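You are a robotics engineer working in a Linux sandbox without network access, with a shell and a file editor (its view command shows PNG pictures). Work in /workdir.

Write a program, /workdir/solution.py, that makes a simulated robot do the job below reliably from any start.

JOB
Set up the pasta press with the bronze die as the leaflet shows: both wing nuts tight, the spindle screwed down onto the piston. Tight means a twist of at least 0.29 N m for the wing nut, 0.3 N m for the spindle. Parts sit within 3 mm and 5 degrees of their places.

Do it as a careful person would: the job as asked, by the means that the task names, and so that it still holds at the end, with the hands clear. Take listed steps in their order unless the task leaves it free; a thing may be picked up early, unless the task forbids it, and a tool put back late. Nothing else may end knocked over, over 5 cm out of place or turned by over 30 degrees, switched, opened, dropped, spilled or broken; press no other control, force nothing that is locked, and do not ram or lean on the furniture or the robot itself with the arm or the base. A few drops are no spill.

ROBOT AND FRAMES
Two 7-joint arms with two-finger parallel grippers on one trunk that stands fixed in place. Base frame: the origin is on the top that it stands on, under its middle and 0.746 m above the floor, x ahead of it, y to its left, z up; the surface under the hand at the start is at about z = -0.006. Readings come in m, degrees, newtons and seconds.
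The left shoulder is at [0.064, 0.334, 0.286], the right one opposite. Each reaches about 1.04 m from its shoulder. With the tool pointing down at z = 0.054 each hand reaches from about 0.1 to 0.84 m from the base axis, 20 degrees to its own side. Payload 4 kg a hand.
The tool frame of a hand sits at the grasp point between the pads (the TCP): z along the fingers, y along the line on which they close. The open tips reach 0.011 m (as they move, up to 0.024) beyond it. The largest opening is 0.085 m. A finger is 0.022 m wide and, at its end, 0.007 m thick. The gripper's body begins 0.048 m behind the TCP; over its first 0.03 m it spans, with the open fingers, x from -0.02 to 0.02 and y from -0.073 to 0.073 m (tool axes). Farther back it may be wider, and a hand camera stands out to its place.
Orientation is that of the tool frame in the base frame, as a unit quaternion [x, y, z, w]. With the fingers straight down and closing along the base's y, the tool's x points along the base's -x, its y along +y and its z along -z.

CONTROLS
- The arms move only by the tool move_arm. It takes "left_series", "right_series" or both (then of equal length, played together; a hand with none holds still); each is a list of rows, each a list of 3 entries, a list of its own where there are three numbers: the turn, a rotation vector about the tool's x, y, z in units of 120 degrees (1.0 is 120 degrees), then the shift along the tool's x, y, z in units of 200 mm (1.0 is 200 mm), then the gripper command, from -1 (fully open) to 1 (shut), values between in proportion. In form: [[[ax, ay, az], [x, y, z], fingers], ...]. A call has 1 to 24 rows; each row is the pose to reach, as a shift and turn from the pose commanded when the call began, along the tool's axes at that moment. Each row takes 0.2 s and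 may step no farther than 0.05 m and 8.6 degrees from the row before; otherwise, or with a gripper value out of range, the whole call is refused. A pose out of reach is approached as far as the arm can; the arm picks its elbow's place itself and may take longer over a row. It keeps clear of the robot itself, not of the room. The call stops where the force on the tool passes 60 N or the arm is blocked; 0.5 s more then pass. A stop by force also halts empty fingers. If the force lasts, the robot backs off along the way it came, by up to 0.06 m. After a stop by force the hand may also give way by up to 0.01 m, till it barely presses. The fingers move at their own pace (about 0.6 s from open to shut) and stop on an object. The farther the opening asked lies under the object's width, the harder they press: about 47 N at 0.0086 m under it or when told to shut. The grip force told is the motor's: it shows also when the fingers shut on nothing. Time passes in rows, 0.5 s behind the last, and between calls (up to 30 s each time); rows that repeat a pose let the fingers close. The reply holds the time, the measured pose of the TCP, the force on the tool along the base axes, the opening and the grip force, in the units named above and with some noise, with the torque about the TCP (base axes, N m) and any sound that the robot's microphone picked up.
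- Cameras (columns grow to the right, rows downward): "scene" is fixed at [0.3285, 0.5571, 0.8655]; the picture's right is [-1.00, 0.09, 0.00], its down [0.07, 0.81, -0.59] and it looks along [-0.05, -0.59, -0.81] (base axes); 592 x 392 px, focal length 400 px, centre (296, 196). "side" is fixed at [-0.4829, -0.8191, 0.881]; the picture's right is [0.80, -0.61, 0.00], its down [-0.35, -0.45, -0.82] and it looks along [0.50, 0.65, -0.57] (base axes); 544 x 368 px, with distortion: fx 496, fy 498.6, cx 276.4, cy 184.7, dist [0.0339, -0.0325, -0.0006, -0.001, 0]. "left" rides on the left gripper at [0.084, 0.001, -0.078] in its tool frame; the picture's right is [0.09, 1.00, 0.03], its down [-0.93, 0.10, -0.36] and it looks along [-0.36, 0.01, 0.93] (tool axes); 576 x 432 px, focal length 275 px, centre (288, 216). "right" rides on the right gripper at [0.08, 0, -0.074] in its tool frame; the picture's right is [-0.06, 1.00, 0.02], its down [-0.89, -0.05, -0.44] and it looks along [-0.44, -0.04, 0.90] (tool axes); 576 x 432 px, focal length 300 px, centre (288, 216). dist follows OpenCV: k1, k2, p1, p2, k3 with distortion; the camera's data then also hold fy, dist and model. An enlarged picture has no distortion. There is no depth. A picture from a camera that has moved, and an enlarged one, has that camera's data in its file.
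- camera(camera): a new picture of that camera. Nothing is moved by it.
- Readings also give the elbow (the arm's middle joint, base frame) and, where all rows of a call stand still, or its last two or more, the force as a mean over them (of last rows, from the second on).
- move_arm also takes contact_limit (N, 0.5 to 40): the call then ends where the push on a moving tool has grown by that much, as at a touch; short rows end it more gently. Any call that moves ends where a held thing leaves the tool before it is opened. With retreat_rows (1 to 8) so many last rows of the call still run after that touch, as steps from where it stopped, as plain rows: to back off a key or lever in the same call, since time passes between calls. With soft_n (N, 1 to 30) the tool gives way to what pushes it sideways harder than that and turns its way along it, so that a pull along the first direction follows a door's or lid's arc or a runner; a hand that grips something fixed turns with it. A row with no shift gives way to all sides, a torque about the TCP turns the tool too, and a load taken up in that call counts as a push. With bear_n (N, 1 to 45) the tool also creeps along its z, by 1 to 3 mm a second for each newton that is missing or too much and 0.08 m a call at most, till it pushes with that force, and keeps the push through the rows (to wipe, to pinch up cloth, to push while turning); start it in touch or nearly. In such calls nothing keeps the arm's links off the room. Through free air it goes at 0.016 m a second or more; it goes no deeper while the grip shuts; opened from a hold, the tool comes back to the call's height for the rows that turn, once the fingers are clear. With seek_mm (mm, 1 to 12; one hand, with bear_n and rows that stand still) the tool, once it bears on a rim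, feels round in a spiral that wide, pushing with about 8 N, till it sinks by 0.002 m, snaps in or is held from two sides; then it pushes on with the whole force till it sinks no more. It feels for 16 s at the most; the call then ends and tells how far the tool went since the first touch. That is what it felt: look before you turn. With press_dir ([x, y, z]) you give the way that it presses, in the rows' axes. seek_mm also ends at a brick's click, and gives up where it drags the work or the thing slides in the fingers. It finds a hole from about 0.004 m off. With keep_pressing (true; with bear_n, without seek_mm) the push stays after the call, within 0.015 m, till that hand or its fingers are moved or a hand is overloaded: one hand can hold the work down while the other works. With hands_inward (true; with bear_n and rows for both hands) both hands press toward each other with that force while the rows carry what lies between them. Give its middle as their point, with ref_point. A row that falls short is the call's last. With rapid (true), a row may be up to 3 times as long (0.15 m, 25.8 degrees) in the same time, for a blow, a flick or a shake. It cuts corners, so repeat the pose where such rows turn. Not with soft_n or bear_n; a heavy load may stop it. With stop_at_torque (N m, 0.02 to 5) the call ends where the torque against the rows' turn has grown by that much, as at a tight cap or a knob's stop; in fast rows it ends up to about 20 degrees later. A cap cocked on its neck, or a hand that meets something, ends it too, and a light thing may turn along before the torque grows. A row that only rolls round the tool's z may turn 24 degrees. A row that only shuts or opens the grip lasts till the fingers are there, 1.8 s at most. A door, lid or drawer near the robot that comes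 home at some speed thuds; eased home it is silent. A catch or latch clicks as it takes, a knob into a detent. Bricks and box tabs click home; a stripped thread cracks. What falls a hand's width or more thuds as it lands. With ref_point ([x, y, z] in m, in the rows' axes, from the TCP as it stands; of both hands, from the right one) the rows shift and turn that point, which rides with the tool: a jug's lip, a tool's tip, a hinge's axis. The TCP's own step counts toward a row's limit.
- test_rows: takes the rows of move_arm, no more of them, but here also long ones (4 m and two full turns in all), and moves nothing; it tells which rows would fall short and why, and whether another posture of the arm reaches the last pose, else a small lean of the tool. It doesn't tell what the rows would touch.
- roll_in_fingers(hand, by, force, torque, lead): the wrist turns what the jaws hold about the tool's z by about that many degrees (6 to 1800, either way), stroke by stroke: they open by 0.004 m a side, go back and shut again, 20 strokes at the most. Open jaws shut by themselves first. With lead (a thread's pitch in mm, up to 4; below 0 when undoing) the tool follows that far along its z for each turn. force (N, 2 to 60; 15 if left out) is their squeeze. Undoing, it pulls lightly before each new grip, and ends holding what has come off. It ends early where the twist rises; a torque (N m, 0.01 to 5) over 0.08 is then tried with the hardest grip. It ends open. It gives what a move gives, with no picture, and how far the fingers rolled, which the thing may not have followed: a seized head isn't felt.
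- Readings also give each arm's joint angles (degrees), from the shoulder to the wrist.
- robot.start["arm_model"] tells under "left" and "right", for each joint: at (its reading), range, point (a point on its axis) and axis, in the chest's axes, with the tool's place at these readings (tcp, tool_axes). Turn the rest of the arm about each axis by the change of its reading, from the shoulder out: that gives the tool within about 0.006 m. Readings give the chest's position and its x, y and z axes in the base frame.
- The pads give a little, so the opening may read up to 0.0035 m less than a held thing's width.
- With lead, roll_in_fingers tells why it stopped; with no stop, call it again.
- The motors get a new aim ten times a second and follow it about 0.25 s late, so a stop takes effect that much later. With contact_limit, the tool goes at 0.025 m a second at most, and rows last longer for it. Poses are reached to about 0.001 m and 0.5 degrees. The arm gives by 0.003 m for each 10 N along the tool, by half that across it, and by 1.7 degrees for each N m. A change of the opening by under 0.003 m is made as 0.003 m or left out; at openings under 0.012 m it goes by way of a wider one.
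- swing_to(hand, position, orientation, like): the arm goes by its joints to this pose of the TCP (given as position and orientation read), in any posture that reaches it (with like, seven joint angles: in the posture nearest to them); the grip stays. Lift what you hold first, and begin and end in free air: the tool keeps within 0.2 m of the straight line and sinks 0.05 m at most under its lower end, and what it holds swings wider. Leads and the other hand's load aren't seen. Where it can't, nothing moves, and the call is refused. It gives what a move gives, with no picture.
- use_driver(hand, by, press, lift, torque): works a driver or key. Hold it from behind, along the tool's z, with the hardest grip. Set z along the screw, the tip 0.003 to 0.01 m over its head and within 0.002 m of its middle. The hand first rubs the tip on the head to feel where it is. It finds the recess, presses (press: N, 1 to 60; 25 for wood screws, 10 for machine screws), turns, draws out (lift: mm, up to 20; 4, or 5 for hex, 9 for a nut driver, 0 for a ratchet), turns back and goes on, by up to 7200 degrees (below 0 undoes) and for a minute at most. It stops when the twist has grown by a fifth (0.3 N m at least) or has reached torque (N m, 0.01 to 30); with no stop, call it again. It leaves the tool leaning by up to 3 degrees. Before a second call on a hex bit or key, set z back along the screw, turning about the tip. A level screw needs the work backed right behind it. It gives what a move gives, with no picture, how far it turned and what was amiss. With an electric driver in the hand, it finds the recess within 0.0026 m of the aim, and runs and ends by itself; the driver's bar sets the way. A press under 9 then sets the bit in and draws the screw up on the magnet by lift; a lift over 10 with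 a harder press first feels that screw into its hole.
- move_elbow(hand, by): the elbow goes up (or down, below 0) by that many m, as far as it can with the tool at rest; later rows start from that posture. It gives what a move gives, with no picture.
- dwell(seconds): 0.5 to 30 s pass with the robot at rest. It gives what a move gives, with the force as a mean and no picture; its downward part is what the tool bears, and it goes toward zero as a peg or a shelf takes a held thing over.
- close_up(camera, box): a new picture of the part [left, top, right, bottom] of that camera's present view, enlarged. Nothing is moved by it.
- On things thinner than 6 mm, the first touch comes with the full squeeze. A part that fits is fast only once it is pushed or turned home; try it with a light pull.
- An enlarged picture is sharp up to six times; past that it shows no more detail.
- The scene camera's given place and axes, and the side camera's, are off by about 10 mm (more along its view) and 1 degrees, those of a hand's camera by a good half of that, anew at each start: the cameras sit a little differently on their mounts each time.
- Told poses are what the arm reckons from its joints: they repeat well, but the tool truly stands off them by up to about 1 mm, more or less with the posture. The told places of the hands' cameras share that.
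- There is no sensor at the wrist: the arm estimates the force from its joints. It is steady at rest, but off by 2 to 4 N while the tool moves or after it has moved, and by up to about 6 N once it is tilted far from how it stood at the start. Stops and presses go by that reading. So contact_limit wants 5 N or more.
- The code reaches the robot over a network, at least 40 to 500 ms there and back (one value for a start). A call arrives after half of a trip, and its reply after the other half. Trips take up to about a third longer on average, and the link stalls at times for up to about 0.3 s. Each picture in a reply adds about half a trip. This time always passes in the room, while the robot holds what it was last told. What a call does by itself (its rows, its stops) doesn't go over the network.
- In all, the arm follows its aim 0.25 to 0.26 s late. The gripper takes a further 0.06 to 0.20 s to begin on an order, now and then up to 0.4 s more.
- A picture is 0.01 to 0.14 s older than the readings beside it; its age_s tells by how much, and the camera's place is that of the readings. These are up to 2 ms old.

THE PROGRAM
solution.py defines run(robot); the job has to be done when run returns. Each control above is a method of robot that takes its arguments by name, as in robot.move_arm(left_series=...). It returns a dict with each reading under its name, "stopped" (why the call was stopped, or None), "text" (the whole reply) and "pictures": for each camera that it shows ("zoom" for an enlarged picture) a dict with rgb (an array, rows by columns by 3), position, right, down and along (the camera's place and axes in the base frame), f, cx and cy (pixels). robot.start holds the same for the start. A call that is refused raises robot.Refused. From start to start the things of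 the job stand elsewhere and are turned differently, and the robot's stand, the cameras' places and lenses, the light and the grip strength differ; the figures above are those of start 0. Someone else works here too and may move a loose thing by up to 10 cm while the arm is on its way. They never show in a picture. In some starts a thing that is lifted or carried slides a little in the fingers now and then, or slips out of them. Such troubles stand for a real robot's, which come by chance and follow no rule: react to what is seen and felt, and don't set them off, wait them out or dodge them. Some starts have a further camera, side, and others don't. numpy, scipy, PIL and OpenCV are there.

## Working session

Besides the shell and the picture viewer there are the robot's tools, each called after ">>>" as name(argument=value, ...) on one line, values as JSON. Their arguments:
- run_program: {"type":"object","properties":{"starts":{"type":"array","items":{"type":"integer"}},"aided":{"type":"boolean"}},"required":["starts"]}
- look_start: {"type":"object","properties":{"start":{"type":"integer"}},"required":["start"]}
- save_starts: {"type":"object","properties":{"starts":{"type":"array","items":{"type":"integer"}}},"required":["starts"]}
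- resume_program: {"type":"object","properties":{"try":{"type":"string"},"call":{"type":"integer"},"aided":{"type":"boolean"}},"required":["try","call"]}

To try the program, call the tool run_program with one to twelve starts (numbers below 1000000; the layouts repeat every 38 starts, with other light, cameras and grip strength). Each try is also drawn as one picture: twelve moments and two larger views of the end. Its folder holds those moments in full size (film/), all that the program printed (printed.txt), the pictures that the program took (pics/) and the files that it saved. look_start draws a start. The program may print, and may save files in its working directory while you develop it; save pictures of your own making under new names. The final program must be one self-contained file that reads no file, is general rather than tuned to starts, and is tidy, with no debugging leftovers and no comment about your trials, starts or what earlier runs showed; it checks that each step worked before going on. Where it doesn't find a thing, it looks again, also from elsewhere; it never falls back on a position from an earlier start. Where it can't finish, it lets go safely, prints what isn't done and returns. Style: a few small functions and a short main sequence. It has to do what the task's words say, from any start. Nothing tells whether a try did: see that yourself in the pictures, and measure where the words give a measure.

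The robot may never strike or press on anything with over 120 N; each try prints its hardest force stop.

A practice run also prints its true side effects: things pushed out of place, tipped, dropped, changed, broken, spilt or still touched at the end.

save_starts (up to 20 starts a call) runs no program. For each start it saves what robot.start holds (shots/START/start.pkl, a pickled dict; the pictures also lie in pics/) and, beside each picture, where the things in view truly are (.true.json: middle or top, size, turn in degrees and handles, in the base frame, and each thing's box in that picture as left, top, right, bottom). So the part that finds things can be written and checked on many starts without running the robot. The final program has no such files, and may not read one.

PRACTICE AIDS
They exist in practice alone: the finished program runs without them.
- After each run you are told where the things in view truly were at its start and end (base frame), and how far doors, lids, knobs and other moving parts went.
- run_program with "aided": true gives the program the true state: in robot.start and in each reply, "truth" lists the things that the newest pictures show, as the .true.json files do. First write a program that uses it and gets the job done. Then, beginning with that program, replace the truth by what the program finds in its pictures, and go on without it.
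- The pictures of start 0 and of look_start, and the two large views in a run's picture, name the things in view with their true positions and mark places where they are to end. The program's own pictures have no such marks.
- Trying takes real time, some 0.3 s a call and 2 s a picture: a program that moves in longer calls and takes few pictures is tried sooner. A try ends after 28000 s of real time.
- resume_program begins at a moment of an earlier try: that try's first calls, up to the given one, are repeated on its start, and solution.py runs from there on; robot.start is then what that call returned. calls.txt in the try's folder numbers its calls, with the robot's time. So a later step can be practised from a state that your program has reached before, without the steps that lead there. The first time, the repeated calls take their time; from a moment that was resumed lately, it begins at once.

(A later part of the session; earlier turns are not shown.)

```bash
cd /workdir && cat src/g_job.py src/d_arm.py
```

```text
# ---------------------------------------------------------------- the job

# The level on the stand at which a part comes to rest, how far it dips in on its way there, and its possible turns.
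SEATS = {
    "bronze die": (51, 5, ANY_WAY),
    "barrel": (56, 9, ANY_WAY),
    "piston": (108, 24, ANY_WAY),
    "yoke": (132, 22, (0, 180)),
    "wing nut": (152.5, 1, ANY_WAY),
    "spindle": (163, 1, ANY_WAY),
}
ROD_SPACING, PISTON_HEIGHT = 56, 36

# Places in the list of the parts that are built in.
YOKE, FIRST_NUT, SECOND_NUT, SPINDLE = 3, 4, 5, 6

# The pitch of each thread, and a hold on the hub, in which the wings or the bar bear on the fingers if it slips.
THREADS = {"wing nut": (1.5 * MM, NUT_HUB), "spindle": (4 * MM, SPINDLE_HUB)}
MOST_ROLL = 135

# Twists in N m. The arm only estimates them from its joints, so TIGHT lies well over what the job asks.
SNUG, TIGHT = 0.4, 0.8

# Pushes in N.
GENTLE, FIRM = 12, 45


def press(arm, poses, force, **options):
    """Bears down through the poses, and eases off again."""
    arm.run(poses, bear_n=force, **options)
    arm.run([arm.aim] * 6, bear_n=6)


def line_up(bench, arm, goal, height):
    """Holds the load at that height over its goal, by a look at both; gives the goal as seen from there."""
    if not hover(bench, arm, shift(z=height) @ goal):
        raise Trouble(f"the {arm.load.name} has slipped")
    stand = bench.stand.at(bench.stand.pose)
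    if fit(stand, [arm.look()], [0.002, 0.002], 0.002, [arm.carried, *bench.built]) > SEEN:
        goal = stand.pose @ inv(bench.stand.pose) @ goal
    arm.go([shift(z=height) @ goal @ inv(arm.load.pose)])
    return goal


def seat(bench, arm, goal):
    """Brings the load home, or starts it on its thread; if that fails, it is lifted off again.

    A piston that sticks on its way is left there, as it would lift the barrel.
    """
    def rest():
        return arm.carried.pose[2, 3] - goal[2, 3]

    name = arm.load.name
    dip = SEATS[name][1] * bench.stand.size * MM
    force, leeway = (FIRM, 0.8 * dip) if name == "piston" else (GENTLE, 3.5 * MM)
    goal = line_up(bench, arm, goal, dip + 4 * MM)
    lower(arm, dip + 12 * MM)
    for push in range(3):
        if rest() > 2 * MM:
            search = {"seek_mm": 4} if push == 1 and rest() > 0.8 * dip else {}
            press(arm, [arm.aim] * 24, force, **search)
    if rest() > leeway:
        arm.go(line(arm.aim, shift(z=dip + 4 * MM) @ arm.aim, 0.005))
    elif name in THREADS:
        arm.twist(MOST_ROLL - arm.roll(arm.pose), 8, SNUG, arm.load.pose @ turn("x", 180), bear_n=9)
        lower(arm, -0.008)
    return rest() < leeway


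def both_sides(bench, arm, part):
    return [bench.view([arm], part.middle(), 0.25, yaw, -10, 0.16) for yaw in (180, 0)]


def is_home(part, goal):
    x, y, z = (part.pose - goal)[:3, 3]
    return np.hypot(x, y) < 3 * MM and -20 * MM < z < 3 * MM and tilt(part.pose) < 4


def put_in(bench, name, goals):
    """Fetches a part and leaves it at one of the goals; gives the arm and the part."""
    arm, goal = take(bench, name, goals)
    if name in THREADS:
        goal = min(goals, key=lambda goal: (arm.roll(goal @ inv(arm.load.pose)) + MOST_ROLL) % 360)
    if not any(seat(bench, arm, goal) for _ in range(3)):
        raise Trouble(f"the {name} does not go home")
    bench.loose.append(part := let_go(arm))
    if name not in THREADS:
        part.pose = goal
    return arm, part


def tamp(bench, piston, goal):
    """Presses a sticking piston home with the shut fingertips, leading its stem to the middle."""
    top = piston.spot(z=PISTON_HEIGHT)[:3, 3]
    arm = bench.arms_for(top)[0]
    bench.travel(arm, pointing_down(top + [0, 0, finger_reach(0) + 0.006], 120 * arm.sign), 0)
    lower(arm, 0.012)
    press(arm, [shift(*share * (goal[:2, 3] - top[:2])) @ arm.aim for share in np.linspace(0, 1, 24)], FIRM)
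    withdraw(arm)
    piston.pose = goal
    return arm, piston


def install(bench, name, side=0):
    """Puts a part in its place and looks whether it sits there."""
    level, dip, spins = SEATS[name]
    goals = [bench.stand.spot(ROD_SPACING * side, 0, level) @ turn("z", spin) for spin in spins]
    part = min(bench.named(name), key=lambda thing: apart(thing.pose, goals[0]))
    if not is_home(part, goals[0]):
        sticks = name == "piston" and apart(part.pose, goals[0]) < 0.9 * dip * MM
        arm, part = tamp(bench, part, goals[0]) if sticks else put_in(bench, name, goals)
        if not (bench.refit_along(part, both_sides(bench, arm, part), np.arange(0, dip, 8) * MM) and is_home(part, goals[0])):
            raise Trouble(f"the {name} is not seated")
    bench.loose.remove(part)
    bench.built.append(part)


def stack(bench, *names):
    """Installs those of the parts that are not in place yet, one on the other."""
    for name in names[len(bench.built):]:
        install(bench, name)


def review(bench):
    """Counts the topmost part as loose again if a mishap has knocked it out of its seat."""
    exposed = all(norm((thing.middle() - bench.stand.middle())[:2]) > 0.06 for thing in bench.loose)
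    if exposed and bench.built and bench.built[-1].name in ("bronze die", "barrel"):
        part = bench.built[-1]
        goal, pictures = part.pose, both_sides(bench, bench.arms_for(part.middle())[0], part)
        if not (bench.refit(part, pictures, 3) and is_home(part, goal)):
            bench.loose.append(bench.built.pop())
            bench.locate(part)


def gauge(bench, arm, part):
    """Looks how far a threaded part has still to go: all three end level with the yoke's top."""
    yoke = bench.built[YOKE]
    pictures = both_sides(bench, arm, part)
    if not (bench.refit(yoke, pictures, 1) and bench.refit(part, pictures, 0, spins=ALL_SPINS)):
        raise Trouble(f"the {part.name} is not on its thread")
    return part.pose[2, 3] - yoke.spot(z=TOPS["yoke"])[2, 3]


def wind(bench, arm, part, angle, step, torque):
    """Turns a part down its thread, stroke by stroke; tells whether the twist reached that torque on the way."""
    pitch, hold = THREADS[part.name]
    part.pose = shift(*part.pose[:3, 3]) @ turn("z", to_vector(part.pose)[5])
    for stroke in range(int(angle / 180) + 3):
        grasp = min(grasps([arm], part, hold, [0]), key=lambda g: (arm.roll(part.pose @ g.pose) + MOST_ROLL) % 360)
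        if stroke:
            arm.twist(arm.roll(part.pose @ grasp.pose) - arm.roll(arm.pose), 23)
        else:
            bench.travel(arm, shift(z=0.03) @ part.pose @ grasp.pose, grasp.opening)
        seize(part, grasp)
        roll = arm.roll(arm.pose)
        reached = arm.twist(min(angle, MOST_ROLL - roll), step, torque, bear_n=5) and arm.twist(15, 1, torque)
        turned = arm.roll(arm.pose) - roll
        part.pose, angle = part.pose @ turn("z", -turned) @ shift(z=-pitch * turned / 360), angle - turned
        withdraw(arm, 0.03)
        if reached or angle < 10:
            return reached
    return False


def run_down(bench, index):
    """Screws a part down till it all but touches; one nut tightened alone would cock the yoke."""
    part = bench.built[index]
    arm = bench.arms_for(part.middle())[0]
    snug = False
    for _ in range(5):
        height = gauge(bench, arm, part)
        angle = 360 * height / THREADS[part.name][0] - 90
        if angle < 60 or (snug and height < 2 * MM):
            return
        snug = wind(bench, arm, part, angle * (0.75 if angle > 720 else 1), 15, SNUG)
    raise Trouble(f"the {part.name} does not run down its thread")


def tighten(bench, index):
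    part = bench.built[index]
    arm = bench.arms_for(part.middle())[0]
    run_down(bench, index)
    if not wind(bench, arm, part, 720, 2, TIGHT) or abs(gauge(bench, arm, part)) > 2.5 * MM:
        raise Trouble(f"the {part.name} does not come tight on its seat")


def find_parts(bench):
    bench.loose.clear()
    if not bench.fixed:
        bench.spot_stand()
    for arm in bench.arms:
        arm.settle(Thing("walls", bench.table), bench.stand)
    bench.calibrate()
    bench.take_stock()
    bench.find_nuts()


STEPS = [
    ("find the parts", find_parts),
    ("put in the bronze die", stack, "bronze die"),
    ("put on the barrel", stack, "bronze die", "barrel"),
    ("push in the piston", stack, "bronze die", "barrel", "piston"),
    ("put on the yoke", install, "yoke"),
    ("start the first wing nut", install, "wing nut", 1),
    ("run down the first wing nut", run_down, FIRST_NUT),
    ("start the second wing nut", install, "wing nut", -1),
    ("tighten the second wing nut", tighten, SECOND_NUT),
    ("tighten the first wing nut", tighten, FIRST_NUT),
    ("start the spindle", install, "spindle"),
    ("tighten the spindle", tighten, SPINDLE),
]


def attempt(robot, bench, step, *arguments):
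    """Tries a step several times; after each failure the hands are freed and its parts are sought again."""
    for tries in range(8):
        try:
            if tries:
                recover(bench)
                for thing in bench.loose:
                    if thing.name in (*arguments, bench.last_sought):
                        bench.locate(thing)
                review(bench)
            step(bench, *arguments)
            return True
        except (Trouble, robot.Refused) as trouble:
            print("Trouble:", trouble)
    return False


def stand_clear(bench):
    for arm in bench.arms:
        if arm.load:
            lower(arm, arm.pose[2, 3])
            withdraw(arm)
        bench.park(arm)


def run(robot):
    bench = Bench(robot)
    steps = list(STEPS)
    while steps and attempt(robot, bench, *steps[0][1:]):
        steps.pop(0)
    attempt(robot, bench, recover)
    attempt(robot, bench, stand_clear)
    print("Not done: " + "; ".join(step[0] for step in steps) if steps else "The press is set up.")


# ---------------------------------------------------------------- arms

SHOULDER = np.array([0.06, 0.33, 0.286])
UPPER_ARM, FOREARM, WRIST = 0.4208, 0.3143, 0.3095
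LEAST_ANGLES, MOST_ANGLES = np.array([[0, 0, 0, 15, 0, 10, 0], [120, 120, 0, 142, 90, 113, 160]])
FULLY_OPEN = 0.085
TOUCH, TORQUE_NOISE = 8, 0.2
HIGH = 0.38
PLAY = np.array([0.6 * MM] * 3 + [0.3] * 3)


def finger_reach(opening):
    """How far the fingertips stand out beyond the TCP."""
    return np.sqrt(0.05715 ** 2 - (opening / 2 - 0.0062) ** 2) - 0.0328


@functools.cache
def hand_shape(opening):
    half, tip = opening / 2 / MM, finger_reach(opening) / MM
    solids = [box(20, 44, -90, -48, 5), rod(40, -125, -105, -85), rod(47, *range(-365, -120, 30)),
              box(20, 20, -104, -62, 5, at=(83, 0, 0)), box(25, 45, -155, -120, 5, at=(57, 0, 0)),
              box(12, 18, -102, -62, 3, at=(-45, 0, 0))]
    for s in BOTH:
        solids += [box(11, 3.3, tip - 38, tip, at=(0, s * (half + 3.3), 0)),
                   box(8, 3.3, tip - 42, tip - 6, at=(0, s * (half + 9.6), 0)),
                   box(18, 17, -60, tip - 40, 3, at=(0, s * (half + 17), 0)),
                   box(18, 12, -100, tip - 58, 3, at=(0, s * (50 + 0.28 * half), 0))]
    return Thing("hand", solids=solids)


class Arm:
    """One arm with its camera.

    load is the thing in its fingers, at its pose in the tool frame. offset makes its poses agree with its partner's.
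    rest is where it waits while its partner works.
    """

    def __init__(self, robot, side):
        self.robot, self.side, self.sign = robot, side, 1 if side == "left" else -1
        self.reply, self.grip, self.load = robot.start, FULLY_OPEN, None
        self.shoulder, self.offset = SHOULDER * [1, self.sign, 1], np.eye(4)
        data = robot.start["pictures"][side]
        self.mount, self.focal = inv(self.pose) @ told_pose(data), data["f"]
        self.camera_error, self.last_aim, self.caution = np.eye(4), self.pose, {}
        self.rest, self.partner, self.walls = self.pose, None, None

    def reading(self, name):
        return np.array(self.reply[f"{self.side}_{name}"])

    @property
    def pose(self):
        return self.offset @ make_pose(self.reading("position"), Rotation.from_quat(self.reading("orientation")))

    @property
    def aim(self):
        """The commanded pose, from which rows count: it lies within the motors' play of the measured one."""
        return self.pose @ from_vector(np.clip(to_vector(inv(self.pose) @ self.last_aim), -PLAY, PLAY))

    @property
    def opening(self):
        return float(self.reading("gripper_width"))

    @property
    def hand(self):
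        return hand_shape(self.opening).at(self.pose)

    @property
    def carried(self):
        return self.load.at(self.pose @ self.load.pose)

    def polar(self, pose):
        """A pose as the wrist's heading, reach and height, the tool's lean, and its roll from the heading."""
        x, y, z = apply(pose, [0, 0, -WRIST]) - self.shoulder
        heading = np.degrees(np.arctan2(y, x))
        relative = turn("xz", 180, -heading) @ pose
        return np.r_[heading, np.hypot(x, y), z, Rotation.from_matrix(relative[:3, :3]).as_euler("XYZ", degrees=True)]

    def from_polar(self, heading, reach, height, *angles):
        wrist = shift(*self.shoulder) @ turn("z", heading) @ shift(reach, 0, height)
        return wrist @ turn("xxyz", 180, *angles) @ shift(z=WRIST)

    def roll(self, pose):
        return self.polar(pose)[5]

    def joints_for(self, pose):
        """Roughly the joint angles that reach a pose with the elbow up."""
        heading, reach, height, *_ = self.polar(pose)
        cosine = (reach ** 2 + height ** 2 - UPPER_ARM ** 2 - FOREARM ** 2) / (2 * UPPER_ARM * FOREARM)
        bend = np.arccos(np.clip(cosine, -1, 1))
        lean = np.arctan2(reach, height) - np.arctan2(FOREARM * np.sin(bend), UPPER_ARM + FOREARM * np.cos(bend))
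        lean, bend = np.degrees([lean, bend])
        hand = turn("yz", -lean - bend, -heading) @ pose
        swivel, roll = self.sign * np.degrees(np.arctan2([hand[1, 2], -hand[2, 1]], [hand[0, 2], hand[2, 0]]))
        return np.array([-self.sign * heading, lean, 0, bend, swivel, tilt(hand), roll])

    def reaches(self, pose):
        """Tells whether the joints allow a pose, and the walls the elbow, which swings aside as the hand rolls."""
        heading, reach, height, _, _, roll = self.polar(pose)
        joints, slant = self.joints_for(pose), np.degrees(np.arctan2(reach, height))
        elbows = [apply(turn("zyzy", heading, slant, swing, joints[1] - slant), [0, 0, UPPER_ARM]) for swing in (0, -roll / 4)]
        in_range = all(LEAST_ANGLES <= abs(joints)) and all(abs(joints) <= MOST_ANGLES)
        return reach > 0.2 and abs(roll) < 160 and in_range and all(self.walls.distance(self.shoulder + elbows) > 0.09)

    def eased(self, pose, level):
        """An upright pose at that level which is near the given one and well within reach."""
        heading, reach, _, _, _, roll = self.polar(pose)
        return self.from_polar(*np.clip([heading, reach], [-55, 0.3], [55, 0.42]), level + WRIST - SHOULDER[2], 0, 0, 0.8 * roll)

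    def arc(self, *stops):
        """Poses that lead from stop to stop round the shoulder and never roll the wrist through its limit."""
        path = []
        for first, last in itertools.pairwise(map(self.polar, stops)):
            samples = [self.from_polar(*values) for values in np.linspace(first, last, 21)]
            count = 20 * max(stride(a, b) for a, b in itertools.pairwise(samples))
            path += [self.from_polar(*values) for values in np.linspace(first, last, int(count) + 2)[1:]]
        return path

    def ways(self, goal):
        """Ways to a goal, each as rise, passage and descent: first direct ones, then such as lead through easy poses."""
        for most_rise, level in itertools.product((0.4, 0.1, 0.01), np.arange(0.06, 0.42, 0.03)):
            up, down = (shift(z=np.clip(level - pose[2, 3], 0, most_rise)) @ pose for pose in (self.pose, goal))
            between = [self.eased(pose, level) for pose in (up, down) if most_rise < 0.4]
            yield self.arc(self.pose, up), self.arc(up, *between, down), self.arc(down, goal)

    def rows(self, poses):
        ways = [to_vector(inv(self.aim) @ pose) for pose in poses]
        for before, way in itertools.pairwise(ways):
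            if norm(way[3:] - before[3:]) > 180:
                way[3:] *= 1 - 360 / norm(way[3:])
        fingers = float(np.clip(1 - 2 * self.grip / FULLY_OPEN, -1, 1))
        return {f"{self.side}_series": [[list(way[3:] / 120), list(way[:3] / 0.2), fingers] for way in ways]}

    def can_follow(self, path):
        chosen = np.linspace(len(path) - 1, 0, 24).astype(int)[::-1]
        return "short" not in self.robot.test_rows(**self.rows([path[k] for k in chosen]))["text"]

    def run(self, poses, **options):
        """Takes the TCP through the poses, a row for each; gives the reason if it was stopped."""
        while poses:
            poses = line(self.aim, poses[0]) + poses[1:]
            batch, poses = poses[:24], poses[24:]
            self.reply = self.robot.move_arm(**self.rows(batch), **options)
            reason = self.reply["stopped"] or (apart(self.pose, batch[-1]) > 0.05 and "out of reach")
            self.last_aim = self.pose if reason else batch[-1]
            if reason:
                return reason
        return None

    def go(self, poses, **options):
        """Runs through the poses and makes sure of the last. An arm that has once bumped feels its way from then on."""
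        for way in (poses + poses[-1:], poses[-1:], poses[-1:]):
            if reason := self.run(way, **(self.caution | options)):
                if "passed its limit" in reason:
                    self.caution = {"contact_limit": 20}
                raise Trouble(f"the {self.side} arm stopped: {reason}")
            if apart(self.pose, poses[-1]) < 1.1 * MM:
                return
        if apart(self.pose, poses[-1]) > 3 * MM:
            raise Trouble(f"the {self.side} arm fell short")

        self.grip = opening
        self.run([self.aim] * 2)

    def swing(self, pose):
        """Goes to the pose in the posture that joints_for assumes."""
        orientation = Rotation.from_matrix(pose[:3, :3]).as_quat()
        with contextlib.suppress(self.robot.Refused):
            self.reply = self.robot.swing_to(hand=self.side, position=list(pose[:3, 3]), orientation=list(orientation),
                                             like=list(self.joints_for(pose)))
            self.last_aim = self.pose

    def settle(self, walls, stand):
        """Chooses a rest on the arm's own side of the stand, well off the walls, and goes there."""
        wish = shift(0.38, stand.pose[1, 3] + 0.46 * self.sign, HIGH)
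        poses = [self.from_polar(heading, reach, HIGH + WRIST - SHOULDER[2], 0, 0, 0)
                 for heading in range(-60, 61, 5) for reach in np.arange(0.25, 0.46, 0.02)]
        self.rest = min(poses, key=lambda pose: apart(pose, wish) - 10 * min(walls.distance(pose[:3, 3]), 0.17))
        self.walls = walls
        self.swing(self.rest)

    def twist(self, angle, step, torque=5, pivot=shift(), **options):
        """Turns the hand clockwise, a step in each row, about a pivot in the tool frame; tells whether it met that torque."""
        start, unloaded = self.aim @ pivot, self.reading("torque")[2] + TORQUE_NOISE
        angles = np.linspace(0, angle, int(abs(angle) / step) + 2)[1:]
        for batch in np.array_split(angles, len(angles) // 22 + 1):
            lacking = float(np.clip(unloaded + torque - self.reading("torque")[2], TORQUE_NOISE, torque))
            if reason := self.run([start @ turn("z", a) @ inv(pivot) for a in batch], stop_at_torque=lacking, **options):
                return "torque" in reason
        return False

    def viewpoint(self, target, distance, yaw, pitch):
        """The tool pose that has the target in the middle of the picture."""
        return pointing_down(target, yaw * self.sign, pitch) @ shift(*-apply(self.mount, [0, 0, distance]))

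    def look(self, target=None, width=None):
        """A whole picture, or one that is about so wide round a target."""
        if width is None:
            return Picture(self.robot.camera(camera=self.side)["pictures"][self.side], self)
        x, y, depth = apply(inv(self.pose @ self.mount @ self.camera_error), target)
        half = FRAME / 2 * np.clip(width * self.focal / depth / FRAME[0], 1 / 6, 1)
        middle = np.clip(FRAME / 2 + self.focal * np.array([x, y]) / depth, half, FRAME - half)
        reply = self.robot.close_up(camera=self.side, box=np.r_[middle - half, middle + half].tolist())
        return Picture(reply["pictures"]["zoom"], self)

    def glance(self, sway, nod):
        """A picture for which only the hand turns, about its wrist."""
        self.run([self.rest @ shift(z=-WRIST) @ turn("xy", sway, nod) @ shift(z=WRIST)] * 2)
        return self.look()

    def sight(self, thing):
        return self.look(thing.middle(), 2.7 * thing.radius() + 0.03)
```

```bash
cd /workdir && cat ed.py && cat pl.py && cat t_room.py && grep -n "poses_on\|free_spots" *.py src/*.py | grep -v solution
```

```text
def sub(path,a,b,n=1):
    path='/workdir/src/'+path+'.py'; s=open(path).read(); assert s.count(a)>=1,(path,a); open(path,'w').write(s.replace(a,b) if n==0 else s.replace(a,b,n))
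def cut(path,a,z,b):
    """replace from a up to (not including) z"""
    path='/workdir/src/'+path+'.py'; s=open(path).read(); i=s.index(a); j=s.index(z,i+1); open(path,'w').write(s[:i]+b+s[j:])
"""offline planner test: pl.py SEED(0 = true places) layouts..."""
from off import *
import off,re
from multiprocessing import Pool
N={'bronze die':'bronze die','loaded barrel':'barrel','parts block':'block','piston':'piston','spindle':'spindle','steel ribbon die':'steel die','wing nut':'wing nut','yoke':'yoke'}
ST={s:v[0] for s,v in pickle.load(open('cal.pkl','rb')).items()}; LF={}; SP={}
for f in sorted(glob.glob('runs/*/printed.txt')):
    s=int(re.search(r'start(\d+)',f)[1])%38; best=0
    for l in open(f):
        if m:=re.match(r'\s+fit#5 stand p.*q=([\d.]+) \[(.*?) yaw (.*?) tilt',l): ST[s]=shift(*np.array(m[2].split(),float)/1e3)@turn('z',float(m[3]))
ST.update(pickle.load(open('st2.pkl','rb')))
class Fake:
    class Refused(Exception): pass
    def __init__(s): s.start=pickle.load(open('shots/0/start.pkl','rb'))
    def test_rows(s,**k): return {'text':''}
LOGS=[]
def put(arm,p): arm.reply=dict(arm.reply); arm.reply[arm.side+'_position']=p[:3,3]; arm.reply[arm.side+'_orientation']=Rotation.from_matrix(p[:3,:3]).as_quat(); arm.last_aim=p; arm.reply[arm.side+'_gripper_width']=arm.grip+.01*bool(arm.load)
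def run_(arm,poses,**k):
    if len(poses)>8 and not k:
        bodies=[hand_shape(arm.opening if arm.load else arm.grip)]+[arm.load]*bool(arm.load)
        g=min((gap(b.at(p@b.pose),[o]),o.name) for p in poses[3:] for b in bodies for o in B.obstacles()); bad=sum(not arm.reaches(p) for p in poses)
        if g[0]<.008 or bad: LOGS.append(f"(fly {g[0]*1e3:.0f} {g[1]} unreach {bad})")
    put(arm,poses[-1])
Arm.run=run_; Arm.swing=lambda a,p:put(a,p); Arm.sight=lambda *a:None; Bench.refit=Bench.locate=lambda *a:True; off.check_load=lambda *a:True
def seize_(t,g):
    a=g.arm; a.grip=g.width-.01; a.load=t.at(inv(g.pose)); put(a,t.pose@g.pose)
    LOGS.append(f"{a.side[0]}{180-tilt(t.pose@g.pose):.0f}"+(f"w{g.width*1e3:.0f}" if t.name=='yoke' else ''))
off.seize=seize_
_pd=put_down
def pd(b,a,g): LOGS.append(f"->{g[0,3]*100:.0f},{g[1,3]*100:.0f}"+(f'T{tilt(g):.0f}' if tilt(g)>1 else '')); _pd(b,a,g); b.loose[-1].pose=g@inv(resting(b.loose[-1],22)) if 1<tilt(g)<45 else g@inv(resting(b.loose[-1],108))@resting(b.loose[-1],86) if abs(tilt(g)-108)<1 else g
off.put_down=pd
def make(s):
    b=Bench(Fake()); T=truth(s); blk=[t for t in T if t['name']=='parts block'][0]; size=blk['size'][0]/.19; z=blk['foot_top_z'][0]
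    b.stand=Thing('stand',ST[s].copy(),size); b.stand.pose[2,3]=z
    lf=[t for t in T if t['name']=='leaflet'][0]; L=Thing('leaflet',turn('z',lf['yaw']+90),lf['size'][0]/.4); c=Thing('leaflet',size=L.size).middle()
    L.pose=shift(*lf['centre'][:2],z)@L.pose@shift(-c[0],-c[1]); b.fixed=[b.stand,L]
    for t in T:
        if t['name'] in N:
            th=Thing(N[t['name']],shift(*t['centre'][:2],t['foot_top_z'][0])@turn('z',t['yaw']),size)
            if t['tilt']>20: th.pose=shift(*t['centre'])@turn('zx',t['yaw'],86)@shift(z=-.045*size)
            b.loose.append(th)
    for a in b.arms: a.settle(Thing("walls",b.table),b.stand)
    return b
def take3(b,name,goals):
    for k in range(3):
        try: return take(b,name,goals)
        except Trouble as e:
            if k==2 or 'gripped' in str(e): raise
            LOGS.append(f'[{e}]'); recover(b)
def one(a):
    global B
    seed,s=a; B=b=make(s); rng=np.random.default_rng(seed*100+s); out=[]; t0=time.time()
    for name,side in [('bronze die',0),('barrel',0),('piston',0),('yoke',0),('wing nut',1),('wing nut',-1),('spindle',0)]:
        LOGS.clear(); th=b.named(name)[0]
        for k in range(50*(seed>0)):
            an=rng.uniform(0,6.3); d=rng.uniform(.05,.1); m=th.middle(); n=th.at(shift(d*np.cos(an),d*np.sin(an),(b.stand.pose-th.pose)[2,3]*(name=='wing nut'))@shift(*m)@turn('z',rng.uniform(-20,20))@shift(*-m)@th.pose)
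            if 50<=seed<100: n=th.at(shift(*m)@shift(*rng.uniform(-.02,.02,2)*(name!='wing nut'))@turn('z',rng.uniform(0,360))@shift(*-m)@th.pose)
            if 50<=seed<100 and name=='wing nut': th.pose=n.pose; break
            if seed>=100 and name in FALLEN: n.pose=shift(*n.middle()[:2],b.stand.pose[2,3])@turn('z',rng.uniform(0,360))@resting(n,rng.choice(FALLEN[name]) if name!='spindle' else 86)@turn('z',rng.uniform(-19,19)*(name=='wing nut'))
            if gap(n,b.others(th))>.02 and gap(n,[Thing("trunk")])>.02 and n.middle()[0]>.03: th.pose=n.pose; break
        level,dip,spins=SEATS[name]; goals=[b.stand.spot(ROD_SPACING*side,0,level)@turn('z',x) for x in spins]; m=th.middle()
        try:
            arm,goal=take3(b,name,goals); hover(b,arm,shift(z=(dip+4)*MM)@goal); p=let_go(arm); p.pose=goal; b.built.append(p)
        except Trouble as e: LOGS.append(f'FAIL@{m[0]*1e3:.0f},{m[1]*1e3:.0f} {str(e)[-12:]}'); [b.loose.append(let_go(a)) for a in b.arms if a.load]; th=b.named(name)[0]; b.loose.remove(th); th.pose=goals[0]; b.built.append(th)
        out.append(name[:2]+':'+' '.join(LOGS))
    return f"{seed}/{s} {time.time()-t0:.0f}s "+' | '.join(out)
if __name__=='__main__':
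    jobs=[(int(k),int(s)) for k in sys.argv[1].split(',') for s in (sys.argv[2:] or sorted(ST))]
    for r in Pool(2).imap(one,jobs): print(r,flush=True)
"""views possible for any table heading/offset?"""
from pl import *
import pl
def one(a):
    x,y,h=a; b=Bench(Fake()); pl.B=b; b.stand=Thing('stand',shift(x,y,-.005)@turn('z',90+h)); W=Thing('walls',b.table)
    if gap(Thing('trunk'),[W])<.05: return None
    b.fixed=[b.stand]; LOGS.clear(); Arm.look=lambda *a:None
    for arm in b.arms: arm.settle(W,b.stand)
    out=f"{a} rest "+' '.join(f"{(arm.rest[:2,3]*100).round()}{'' if arm.reaches(arm.rest) else '!'} {gap(arm.hand,[W]):.2f}" for arm in b.arms)
    for arm in b.arms:
        for v in STAND_VIEWS:
            try: b.view([arm],b.stand.spot(z=85)[:3,3],*v)
            except Trouble as e: out+=f' FAIL {arm.side} {v} {e}'
    off.Map=lambda *a:None
    try: b.survey()
    except Trouble as e: out+=f' FAIL survey {e}'
    return out+' '+' '.join(LOGS)
if __name__=='__main__':
    for r in Pool(2).imap(one,[(x,y,h) for h in (0,25,52,65,-25,-52,-65) for x,y in ((.23,-.2),(.29,-.11),(.24,0),(.3,.12),(.25,.22))]):
        if r: print(r,flush=True)
q.py:8:        for S in free_spots(b,th):
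t_d.py:10:        for spot in free_spots(b,th):
t_d.py:12:            print('  ',spot.round(2),[''.join('x' if g[3].merit(p,obs,g[3].width+.008) else '.' for p in poses_on(spot,th,a)[::3]) for g in G if g[2]>3])
t_d.py:13:    for spot in free_spots(b,th):
t_d.py:14:        print('  stand',spot.round(2),''.join('x' if plan_standing(b,th.at(p),spot) else '.' for p in poses_on(spot,th,85.5 if ang==180 else ang)[::3]))
src/f_handling.py:208:def free_spots(bench, thing):
src/f_handling.py:221:def poses_on(spot, thing, angle):
src/f_handling.py:236:    for spot, angle in itertools.product(free_spots(bench, arm.load), resting_tilts(arm.load)):
src/f_handling.py:237:        if (goal := grasp.best_goal(poses_on(spot, arm.load, angle), bench.obstacles())) is not None:
src/f_handling.py:256:    move = plan(bench, thing, poses_on(spot, thing, 0), LEANS_IN_SIGHT if thing.name == "spindle" else ANY_LEAN)
src/f_handling.py:258:        move = plan(bench, thing, poses_on(spot, thing, SLIGHT_TILT), ANY_LEAN)
src/f_handling.py:265:        goals = [pose @ turn("z", spin) for pose in poses_on(spot, thing, angle + SLIGHT_TILT) for spin in (0, 180)]
src/f_handling.py:267:        goals = [pose for pose in poses_on(spot, thing, angle)[::3] if plan_standing(bench, thing.at(pose), spot)]
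src/f_handling.py:273:    spots = [spot for spot in free_spots(bench, thing) if plan(bench, thing.at(shift(*spot)), [shift(*spot)], [0])]
src/x_jump.py:12:                move=next(filter(None,(plan(bench,thing,[shift(z=.13)@p@turn('x',lean) for p in up],range(-20,21,20)) for up in free_spots(bench,thing))),None)
```

```bash
cd /workdir && cat src/a_head.py src/b_shapes.py src/c_vision.py
```

```text
"""Sets up the pasta press: die, barrel, piston, yoke, two wing nuts, spindle.

Things are found by matching the edges of simple shape models in the pictures of the hand
cameras, which are first calibrated on the press's stand. Poses are 4 x 4 matrices in the
base frame. Lengths are in metres and angles in degrees; shapes are given in millimetres.
"""
import contextlib
import functools
import itertools
from dataclasses import dataclass, field, replace

import cv2
import numpy as np
from numpy.linalg import inv, norm
from scipy.spatial import ConvexHull
from scipy.spatial.transform import Rotation

MM = 0.001
BOTH = (1, -1)


class Trouble(Exception):
    """A step did not work."""


# ---------------------------------------------------------------- poses

def shift(x=0.0, y=0.0, z=0.0):
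    pose = np.eye(4)
    pose[:3, 3] = x, y, z
    return pose


def turn(axes, *angles):
    """Turns about the named axes, each carried along by the turns before it."""
    pose = np.eye(4)
    for axis, angle in zip(axes, np.radians(angles)):
        i, j = {"x": (1, 2), "y": (2, 0), "z": (0, 1)}[axis]
        cos, sin = np.cos(angle), np.sin(angle)
        pose[:, [i, j]] = pose[:, [i, j]] @ [[cos, -sin], [sin, cos]]
    return pose


def make_pose(position, rotation):
    pose = shift(*position)
    pose[:3, :3] = rotation.as_matrix()
    return pose


def from_vector(vector):
    return make_pose(vector[:3], Rotation.from_rotvec(vector[3:], degrees=True))


def to_vector(pose):
    return np.r_[pose[:3, 3], Rotation.from_matrix(pose[:3, :3]).as_rotvec(degrees=True)]


def apply(pose, points):
    return np.asarray(points) @ pose[:3, :3].T + pose[:3, 3]


def apart(a, b):
    return norm(a[:3, 3] - b[:3, 3])


def tilt(pose):
    return np.degrees(np.arccos(np.clip(pose[2, 2], -1, 1)))


def pointing_down(point, yaw, pitch=0.0):
    return shift(*point) @ turn("zy", yaw, 180 + pitch)


def stride(start, end, step=0.035, angle=8.0):
    """How many rows the way from start to end takes."""
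    way = to_vector(inv(start) @ end)
    return max(norm(way[:3]) / step, norm(way[3:]) / angle)


def line(start, end, step=0.04, angle=8.4):
    """Evenly spaced poses after start, up to end."""
    way, count = to_vector(inv(start) @ end), int(stride(start, end, step, angle)) + 1
    return [start @ from_vector(way * k / count) for k in range(1, count + 1)]


# ---------------------------------------------------------------- shapes

# A colour is a range of hues and a range of saturations.
BRASS, BRONZE, WOOD = (27, 65, 0.25, 1), (15, 62, 0.25, 1), (5, 35, 0.2, 1)
PAINT, GREY = (-55, 32, 0.17, 1), (-180, 180, 0, 0.2)


@dataclass(eq=False)
class Solid:
    """A profile of (radius, height) pairs swept round a rectangle with these half sides."""
    profile: list
    core: tuple = (0, 0)
    at: tuple = (0, 0, 0)
    lean: float = 0
    colour: tuple = None
    hole: bool = False

    def __post_init__(self):
        self.radii, self.levels = np.transpose(self.profile).astype(float)
        self.frame = shift(*self.at) @ turn("y", self.lean)

    def distance(self, points):
        points = apply(inv(self.frame), points)
        x, y = abs(points[..., 0]) - self.core[0], abs(points[..., 1]) - self.core[1]
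        z = points[..., 2]
        side = np.hypot(np.maximum(x, 0), np.maximum(y, 0)) + np.minimum(np.maximum(x, y), 0)
        side -= np.interp(z, self.levels, self.radii)
        ends = np.maximum(self.levels[0] - z, z - self.levels[-1])
        return np.where(ends < 0.1, side, np.inf) if self.hole else np.maximum(side, ends)

    def ring(self, radius, level):
        """Short strokes (pairs of points) round the solid at one level."""
        angles = (np.arange(129) + 0.5) * np.pi / 64
        circle = np.c_[np.cos(angles), np.sin(angles)]
        outline = radius * circle + self.core * np.sign(circle)
        arc = np.r_[0, np.cumsum(norm(np.diff(outline, axis=0), axis=1))]
        stops = np.linspace(0, arc[-1], 4 * int(1.2 * arc[-1] ** 0.5), endpoint=False)[:, None] + [0, 0.1]
        return np.dstack([*(np.interp(stops, arc, side) for side in outline.T), np.full(stops.shape, level)])

    def rims(self):
        return apply(self.frame, np.vstack([self.ring(*corner) for corner in self.profile]))

    def edges(self, eye):
        """The rims, and the flanks that a round solid shows to the eye."""
        x, y, _ = apply(inv(self.frame), eye)
        strokes = [self.rims]
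        for (radius, low), (_, high) in itertools.pairwise(self.profile):
            if self.hole or any(self.core) or high - low < 4 or np.hypot(x, y) <= radius:
                continue
            for angle in np.arctan2(y, x) + np.arccos(radius / np.hypot(x, y)) * np.array([1, -1]):
                heights = np.arange(low + 1.5, high - 1, 2.5)[:, None, None] + [[0], [0.1]]
                foot = radius * np.array([np.cos(angle), np.sin(angle), 0])
                strokes.append(apply(self.frame, foot + heights * [0, 0, 1]))
        return np.vstack(strokes)


class Ball(Solid):
    def distance(self, points):
        return norm(points - self.at, axis=-1) - self.radii[0]

    def edges(self, eye):
        facing = Rotation.align_vectors([eye - self.at], [[0, 0, 1]])[0]
        return apply(make_pose(self.at, facing), self.ring(*self.profile[0]))


class Plate(Solid):
    """A convex outline of (x, z) corners, as thick as the core is wide."""

    def sides(self):
        return ConvexHull(self.profile).equations.T

    def distance(self, points):
        return np.maximum((points[..., ::2] @ self.sides[:2] + self.sides[2]).max(axis=-1), abs(points[..., 1]) - self.core[1])

    def rims(self):
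        corners = np.arange(len(self.profile))
        stops = np.arange(0.1, len(corners), 0.2)[:, None] + [0, 0.01]
        x, z = (np.interp(stops, corners, side, period=len(corners)) for side in (self.radii, self.levels))
        return np.vstack([np.dstack([x, np.full(x.shape, s * self.core[1]), z]) for s in BOTH])


def box(half_x, half_y, low, high, corner=0.5, **options):
    return Solid([(corner, low), (corner, high)], (half_x - corner, half_y - corner), **options)


def rod(radius, *levels, **options):
    return Solid([(radius, level) for level in levels], **options)


DIE = [(24.2, 0), (25, 0.8), (25, 13.2), (24.2, 14)]
WING = [(7, 2), (14, 6), (20.4, 13.5), (20.4, 21.3), (15.2, 22.5), (7, 11.5)]
SHAPES = {
    "stand": [box(84, 48, 0, 7, 10), box(70, 38, 44, 56, 8, colour=PAINT),
              Solid([(21, 44), (21, 51), (25.5, 51), (25.5, 54.5), (26.6, 56)], hole=True),
              *(Solid([(4, 56), (4, 152), (3, 153.5)], at=(56 * s, 0, 0)) for s in BOTH),
              *(rod(7, 7, 8, at=(72 * s, 36 * t, 0)) for s in BOTH for t in BOTH)],
    "bronze die": [Solid(DIE, colour=BRONZE)],
    "steel die": [Solid(DIE, colour=GREY)],
    "barrel": [Solid([(30, 0), (30, 12), (27, 15), (27, 70), (28, 71), (28, 76)], colour=BRASS),
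               Solid([(23.4, 51), (23.4, 74.7), (24.7, 76)], hole=True), Solid([(26.8, 0), (25.5, 1.5), (25.5, 9)], hole=True)],
    "piston": [Solid([(22.3, 0), (23.3, 1), (23.3, 11), (22.3, 12)], colour=GREY), Solid([(7, 12), (7, 34.5), (5.5, 36)])],
    "yoke": [box(68, 22, 0, 12, 9, colour=PAINT), Solid([(15, 12), (15, 29), (14, 30)], colour=BRASS),
             rod(8, 0, 30, hole=True), *(rod(4.3, 0, 12, at=(56 * s, 0, 0), hole=True) for s in BOTH)],
    "wing nut": [Solid([(8.5, 0), (8.5, 11.2), (7.8, 12)], colour=BRONZE), rod(4.3, 0, 12, hole=True),
                 *(Plate(np.array(WING) * (s, 1), (0, 1.7), colour=BRONZE) for s in BOTH)],
    "spindle": [Solid([(5.5, 0), (7.5, 2), (7.5, 70)], colour=GREY),
                Solid([(11.7, 70), (13, 71.3), (13, 88.7), (11.7, 90)], colour=BRASS),
                rod(4.5, -37, 37, at=(0, 0, 80), lean=90),
                *(Ball([(7, 0)], at=(42 * s, 0, 80)) for s in BOTH)],
    "block": [box(95, 32, 0, 34, 3, colour=WOOD)],
    "table": [box(900, 900, -50, 0)],
    "walls": [box(300, 900, 0, 900, at=(740, 0, 0)), box(900, 300, 0, 900, at=(0, 960, 0))],
    "flour bags": [box(100, 250, 0, 210, at=(380, -560, 0))],
    "trunk": [rod(54, 0, 35, 70), box(74, 27, 70, 107, 5),
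              *(rod(50, *range(0, 700, 50), at=(60, 330 * s, 0)) for s in BOTH)],
    "leaflet": [box(141, 200, -2, 0, at=(66, 0, 125), lean=-62),
                box(33, 56, -10, 0, at=(21, -95, 40), lean=-62, colour=PAINT)],
}


@dataclass(eq=False)
class Thing:
    """A shape of some size at some pose."""
    name: str
    pose: np.ndarray = field(default_factory=shift)
    size: float = 1.0
    solids: list = None

    def __post_init__(self):
        self.solids = self.solids or SHAPES[self.name]

    @property
    def frame(self):
        """Takes the shape's millimetres to the base frame."""
        return self.pose @ np.diag([self.size * MM] * 3 + [1])

    @property
    def is_round(self):
        return not any(any(solid.core + solid.at) for solid in self.solids)

    def spot(self, x=0, y=0, z=0):
        return self.pose @ shift(*np.array([x, y, z]) * self.size * MM)

    def at(self, pose):
        return replace(self, pose=pose)

    def points(self):
        return apply(self.frame, np.vstack([solid.rims[:, 0] for solid in self.solids]))

    def middle(self):
        points = self.points()
        return (points.min(axis=0) + points.max(axis=0)) / 2

    def radius(self):
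        return norm(self.points() - self.middle(), axis=1).max()

    def distance(self, points):
        points = apply(inv(self.frame), points)
        body = np.min([solid.distance(points) for solid in self.solids if not solid.hole], axis=0)
        holes = [-solid.distance(points) for solid in self.solids if solid.hole]
        return np.max([body, *holes], axis=0) * self.size * MM

    def edges(self, eye, others=()):
        """The strokes along the edges that the eye can see past the thing itself and the others."""
        strokes = apply(self.frame, np.vstack([s.edges(apply(inv(self.frame), eye)) for s in self.solids]))
        lengths = np.geomspace(5e-4, min(0.15, 0.6 * norm(eye - strokes.mean(axis=(0, 1)))), 50)
        for thing in (self, *others):
            sight = eye - strokes[:, :1]
            rays = strokes[:, :1] + sight / norm(sight, axis=2, keepdims=True) * lengths[:, None]
            strokes = strokes[(thing.distance(rays) > -0.1 * MM).all(axis=1)]
        return strokes


def gap(thing, others):
    """The least distance between a thing and any of the others."""
    points, least = thing.points(), 1.0
    for other in others:
        distance = other.distance(points).min()
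        least = min(least, distance, thing.distance(other.points()).min() if distance < 0.04 else 1.0)
    return least


# ---------------------------------------------------------------- vision

FRAME = np.array([576, 432])

# How well a thing's edges must agree with the pictures for it to count as seen, and as surely seen.
SEEN, SURE = 0.55, 0.68
FEWEST_STROKES = 90
SMALL_SPINS, ALL_SPINS = (0, 9, -9), range(0, 180, 12)


def edge_field(image):
    """The edges of an image as complex numbers: twice their angle, with a strength of 0 to 1."""
    slope = (cv2.Sobel(image, -1, 1, 0) + 1j * cv2.Sobel(image, -1, 0, 1)) / 8
    edges = -(slope ** 2).mean(axis=2)
    return edges * (1 / (abs(edges) + (0.012 * (image.mean(axis=2) + 40)) ** 2))


def sample(image, pixels, outside=0.0):
    return cv2.remap(image, pixels.astype(np.float32), None, cv2.INTER_LINEAR, borderValue=[outside] * 3)


def has_colour(image, colour):
    hue, saturation, _ = cv2.split(cv2.cvtColor(image, cv2.COLOR_RGB2HSV))
    hue = (hue + 180) % 360 - 180
    return (colour[0] <= hue) & (hue <= colour[1]) & (colour[2] <= saturation) & (saturation <= colour[3])


def directions(strokes):
    """The directions of strokes in their first two coordinates, as complex numbers."""
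    along = (strokes[:, 1, :2] - strokes[:, 0, :2]) @ [1, 1j]
    return along / (abs(along) + 1e-12)


def told_pose(data):
    return make_pose(data["position"], Rotation.from_matrix(np.c_[data["right"], data["down"], data["along"]]))


class Picture:
    """A picture from a hand's camera."""

    def __init__(self, data, arm):
        self.arm, self.hand, self.told = arm, arm.hand, arm.offset @ told_pose(data)
        self.focal, self.centre = data["f"], np.array([data["cx"], data["cy"]]) - 0.5
        self.image = cv2.GaussianBlur(data["rgb"].astype(np.float32) + 1, (0, 0), 0.9)

    @property
    def camera(self):
        return self.told @ self.arm.camera_error

    def project(self, points):
        points = apply(inv(self.camera), points)
        return self.centre + self.focal * points[..., :2] / np.maximum(points[..., 2:], 0.01)

    def scenery(self):
        """The image without its colour cast, and with the fingers blanked out."""
        image = self.image / np.median(self.image / self.image.mean(axis=2, keepdims=True), axis=(0, 1))
        for solid in self.hand.solids[-8:]:
            corners = self.project(apply(self.hand.frame, solid.rims[:, 0]))
            cv2.fillConvexPoly(image, cv2.convexHull(corners.astype(np.int32)), [np.nan] * 3)
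        return image


class Map:
    """The pictures laid onto level planes, in which things are sought by their shape from above."""

    def __init__(self, pictures, middle, reach, cell):
        self.pictures, self.cell, self.floor = pictures, cell, middle[2, 3]
        self.corner = middle @ shift(*-np.array(reach))
        self.grid = apply(self.corner, np.dstack(np.meshgrid(*(np.arange(0, 2 * half, cell) for half in reach), 0)))
        self.layers = {}
        self.on_table = (cv2.blur(self.layer(0, GREY), [round(0.25 / cell)] * 2) > 0.4) & (self.grid[..., 0] > 0)

    def layer(self, level, colour):
        """The mean edges, or the mean share of a colour, so many double cells over the floor."""
        total, count = 0, 0
        for picture in self.pictures:
            image = sample(picture.scenery, picture.project(self.grid + [0, 0, 2 * level * self.cell]), np.nan)
            edges = edge_field(image)
            seen = np.isfinite(edges)
            total = total + np.where(seen, has_colour(np.nan_to_num(image), colour) if colour else edges, 0)
            count = count + seen
        return (total / np.maximum(count, 1)).astype(np.float32 if colour else np.complex64)

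    def gather(self, cells, points, colour=None):
        """For each point of a shape, what the layers hold there when the shape is put at each of the cells."""
        for x, y, z in np.rint(points / self.cell / [1, 1, 2]).astype(int):
            if (z, colour) not in self.layers:
                self.layers[z, colour] = self.layer(z, colour)
            yield self.layers[z, colour].take(cells + y * self.grid.shape[1] + x, mode="clip")

    def covered(self, things):
        mask = np.zeros(self.grid.shape[:2], np.uint8)
        for thing in things:
            corners = apply(inv(self.corner), thing.points())[:, :2] / self.cell
            cv2.fillConvexPoly(mask, cv2.convexHull(corners.astype(np.int32)), 1)
        return mask > 0

    def find(self, thing, poses, others=(), support=None):
        """Tries the poses all over the table or the support, clear of the others; gives the best score and the thing as found."""
        free = np.flatnonzero((self.covered([support]) if support else self.on_table) & ~self.covered(others))
        best = 0.0, thing
        for face, yaws in poses:
            shape = thing.at(face)
            strokes = shape.edges(np.array([0, 0, 3.0]))
            strokes = strokes[np.ptp(strokes[..., 2], axis=1) < 0.9 * norm(np.ptp(strokes, axis=1), axis=1)]
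            strokes = strokes[::len(strokes) // 150 + 1]
            patches = colour_patches(shape)
            for yaw in yaws:
                spin = turn("z", yaw)
                cells, shares = free, np.ones(len(free))
                for colour, points in patches.items():
                    shares = shares * (sum(self.gather(cells, apply(spin, points), colour)) / len(points)) ** (1 / len(patches))
                    cells, shares = cells[shares > 0.4], shares[shares > 0.4]
                turned = apply(spin, strokes)
                wanted = directions(turned).conj().astype(np.complex64) ** 2
                scores = shares ** 0.5 * sum(map(np.multiply, self.gather(cells, turned[:, 0]), wanted)).real / len(turned)
                if scores.max(initial=0) > best[0]:
                    row, column = divmod(cells[scores.argmax()], self.grid.shape[1])
                    best = scores.max(), thing.at(self.corner @ shift(column * self.cell, row * self.cell) @ spin @ face)
        return best


def colour_patches(thing):
    """For each colour of a thing, a dozen points that show it from above."""
    low, high = thing.points().min(axis=0), thing.points().max(axis=0)
    places = np.random.default_rng(0).uniform(low, high, (500, 1, 3)) * [1, 1, 0]
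    columns = places + np.linspace(high[2], low[2], 60)[:, None] * [0, 0, 1]
    inside = thing.distance(columns) < -MM
    tops = columns[np.arange(len(columns)), inside.argmax(axis=1)][inside.any(axis=1)]
    patches = {}
    for colour in (BRASS, BRONZE, PAINT, WOOD, GREY):
        within = [s.distance(apply(inv(thing.frame), tops)) < 0 for s in thing.solids if s.colour == colour]
        if np.any(within):
            patches[colour] = tops[np.any(within, axis=0)][:12]
    return patches


class Outline:
    """The edges of a thing that one picture should show."""

    def __init__(self, thing, picture, others):
        strokes = thing.edges(picture.camera[:3, 3], [picture.hand, *others])
        strokes = strokes[(abs(picture.project(strokes[:, 0]) - FRAME / 2) < FRAME / 2 - 4).all(axis=1)]
        self.thing, self.picture, self.strokes = thing, picture, apply(inv(thing.frame), strokes)
        self.zoom = picture.focal / apart(thing.pose, picture.camera)
        self.along = directions(picture.project(strokes))
        self.across = np.c_[self.along.imag, -self.along.real]

    def pixels(self):
        return self.picture.project(apply(self.thing.frame, self.strokes[:, 0]))

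    def support(self, slides, blur=0.7):
        """How well the picture's edges run along each stroke (columns) for each slide of it (rows)."""
        edges = edge_field(self.picture.image)
        edges = cv2.GaussianBlur(np.dstack([edges.real, edges.imag]), (0, 0), blur)
        return (sample(edges, self.pixels() + slides * self.zoom) @ [1, 1j] * self.along.conj() ** 2).real

    def agreement(self):
        return self.support(np.linspace(-0.6, 0.6, 7)[:, None, None] * MM * self.across).max(axis=0).mean()

    def rough_misses(self, slack):
        """The misses across the edges, and their weights, from the best slide of the whole outline."""
        slides = np.array(list(itertools.product(np.linspace(-slack, slack, 31), repeat=2)))
        best = slides[self.support(slides[:, None], max(0.7, slack * self.zoom / 25)).sum(axis=1).argmax()]
        return self.across @ best * self.zoom, np.ones(len(self.across))

    def fine_misses(self, spread):
        """The misses across the edges, and their weights, from the sharp changes near each stroke."""
        spread = max(spread * self.zoom, 0.7)
        steps = np.arange(-int(6 * spread) - 4, int(6 * spread) + 5) / 2
        cuts = sample(self.picture.image, self.pixels()[:, None] + self.across[:, None] * steps[:, None])
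        change = norm(cuts[:, 2:] - cuts[:, :-2], axis=2) / (cuts.mean(axis=(1, 2))[:, None] + 40)
        before, peak, after = change[:, :-2], change[:, 1:-1], change[:, 2:]
        places = steps[2:-2] + 0.25 * np.clip((after - before) / np.maximum(2 * peak - before - after, 1e-6), -1, 1)
        weights = ((peak >= before) & (peak > after)) * peak ** 3 / (peak ** 2 + 0.036 ** 2)
        weights = weights * np.exp(-0.5 * (places / spread) ** 2)
        total = weights.sum(axis=1) + 1e-9
        return (weights * places).sum(axis=1) / total, total / (total + 0.03)


def fit(thing, pictures, freedom, slack, others=(), pivot=None):
    """Moves a thing onto its edges in the pictures and tells how well they agree, from 0 to 1.

    freedom: how far it may shift (3) and turn (3) in the pivot's axes, how much its size may change,
    and how far the camera may shift (3) and turn (3) on its mount. slack: how far off it may be.
    """
    freedom = np.r_[freedom, np.zeros(13 - len(freedom))]
    free, arm = np.flatnonzero(freedom), pictures[0].arm
    pose, size, camera_error = thing.pose, thing.size, arm.camera_error
    pivot = shift(*pose[:3, 3]) if pivot is None else pivot

    def adopt(values):
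        change = np.zeros(13)
        change[free] = values * freedom[free]
        thing.pose, thing.size = pivot @ from_vector(change[:6]) @ inv(pivot) @ pose, size + change[6]
        arm.camera_error = camera_error @ from_vector(change[7:])
        return np.concatenate([(o.pixels() * o.across).sum(axis=1) for o in outlines])

    values, unit = np.zeros(len(free)), np.eye(len(free))
    for spreads in ([0], [1.5, 1.5, 1, 1, 0.7, 0.7], [0.5] * 4 + [0.3] * 6):
        outlines = [o for o in (Outline(thing, p, others) for p in pictures) if len(o.strokes) > FEWEST_STROKES]
        if not outlines:
            return 0.0
        for spread in np.array(spreads) * MM:
            misses, weights = np.hstack([o.fine_misses(spread) if spread else o.rough_misses(slack) for o in outlines])
            noise = np.concatenate([np.full(len(o.strokes), 2 * np.hypot(o.zoom * (spread or MM), 0.7)) for o in outlines])
            weights = np.sqrt(weights) / noise
            here = adopt(values)
            slopes = np.transpose([(adopt(values + 1e-3 * axis) - here) / 1e-3 * weights for axis in unit])
            values += np.linalg.lstsq(np.r_[slopes, unit], np.r_[misses * weights, -values], rcond=None)[0]
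            adopt(values)
    return float(np.mean([o.agreement() for o in outlines]))


def recognise(thing, pictures, freedom, slack, pivot, others=(), spins=SMALL_SPINS):
    """Notes the exact pose of a thing that is about where it should be, if perhaps spun; gives the agreement, or 0."""
    if thing.is_round and tilt(inv(pivot) @ thing.pose) < 20:
        spins, freedom = [0], freedom[:5]
    start, best = thing.pose, SEEN
    for spin, nod in itertools.product(spins, (0, 5, -5) if freedom[4] > 1 else [0]):
        guess = thing.at(pivot @ turn("y", nod) @ inv(pivot) @ start @ turn("z", spin))
        if (agreement := fit(guess, pictures, freedom, slack, others, pivot)) > best + 0.02:
            thing.pose, best = guess.pose, agreement
    return best if best > SEEN else 0.0
```

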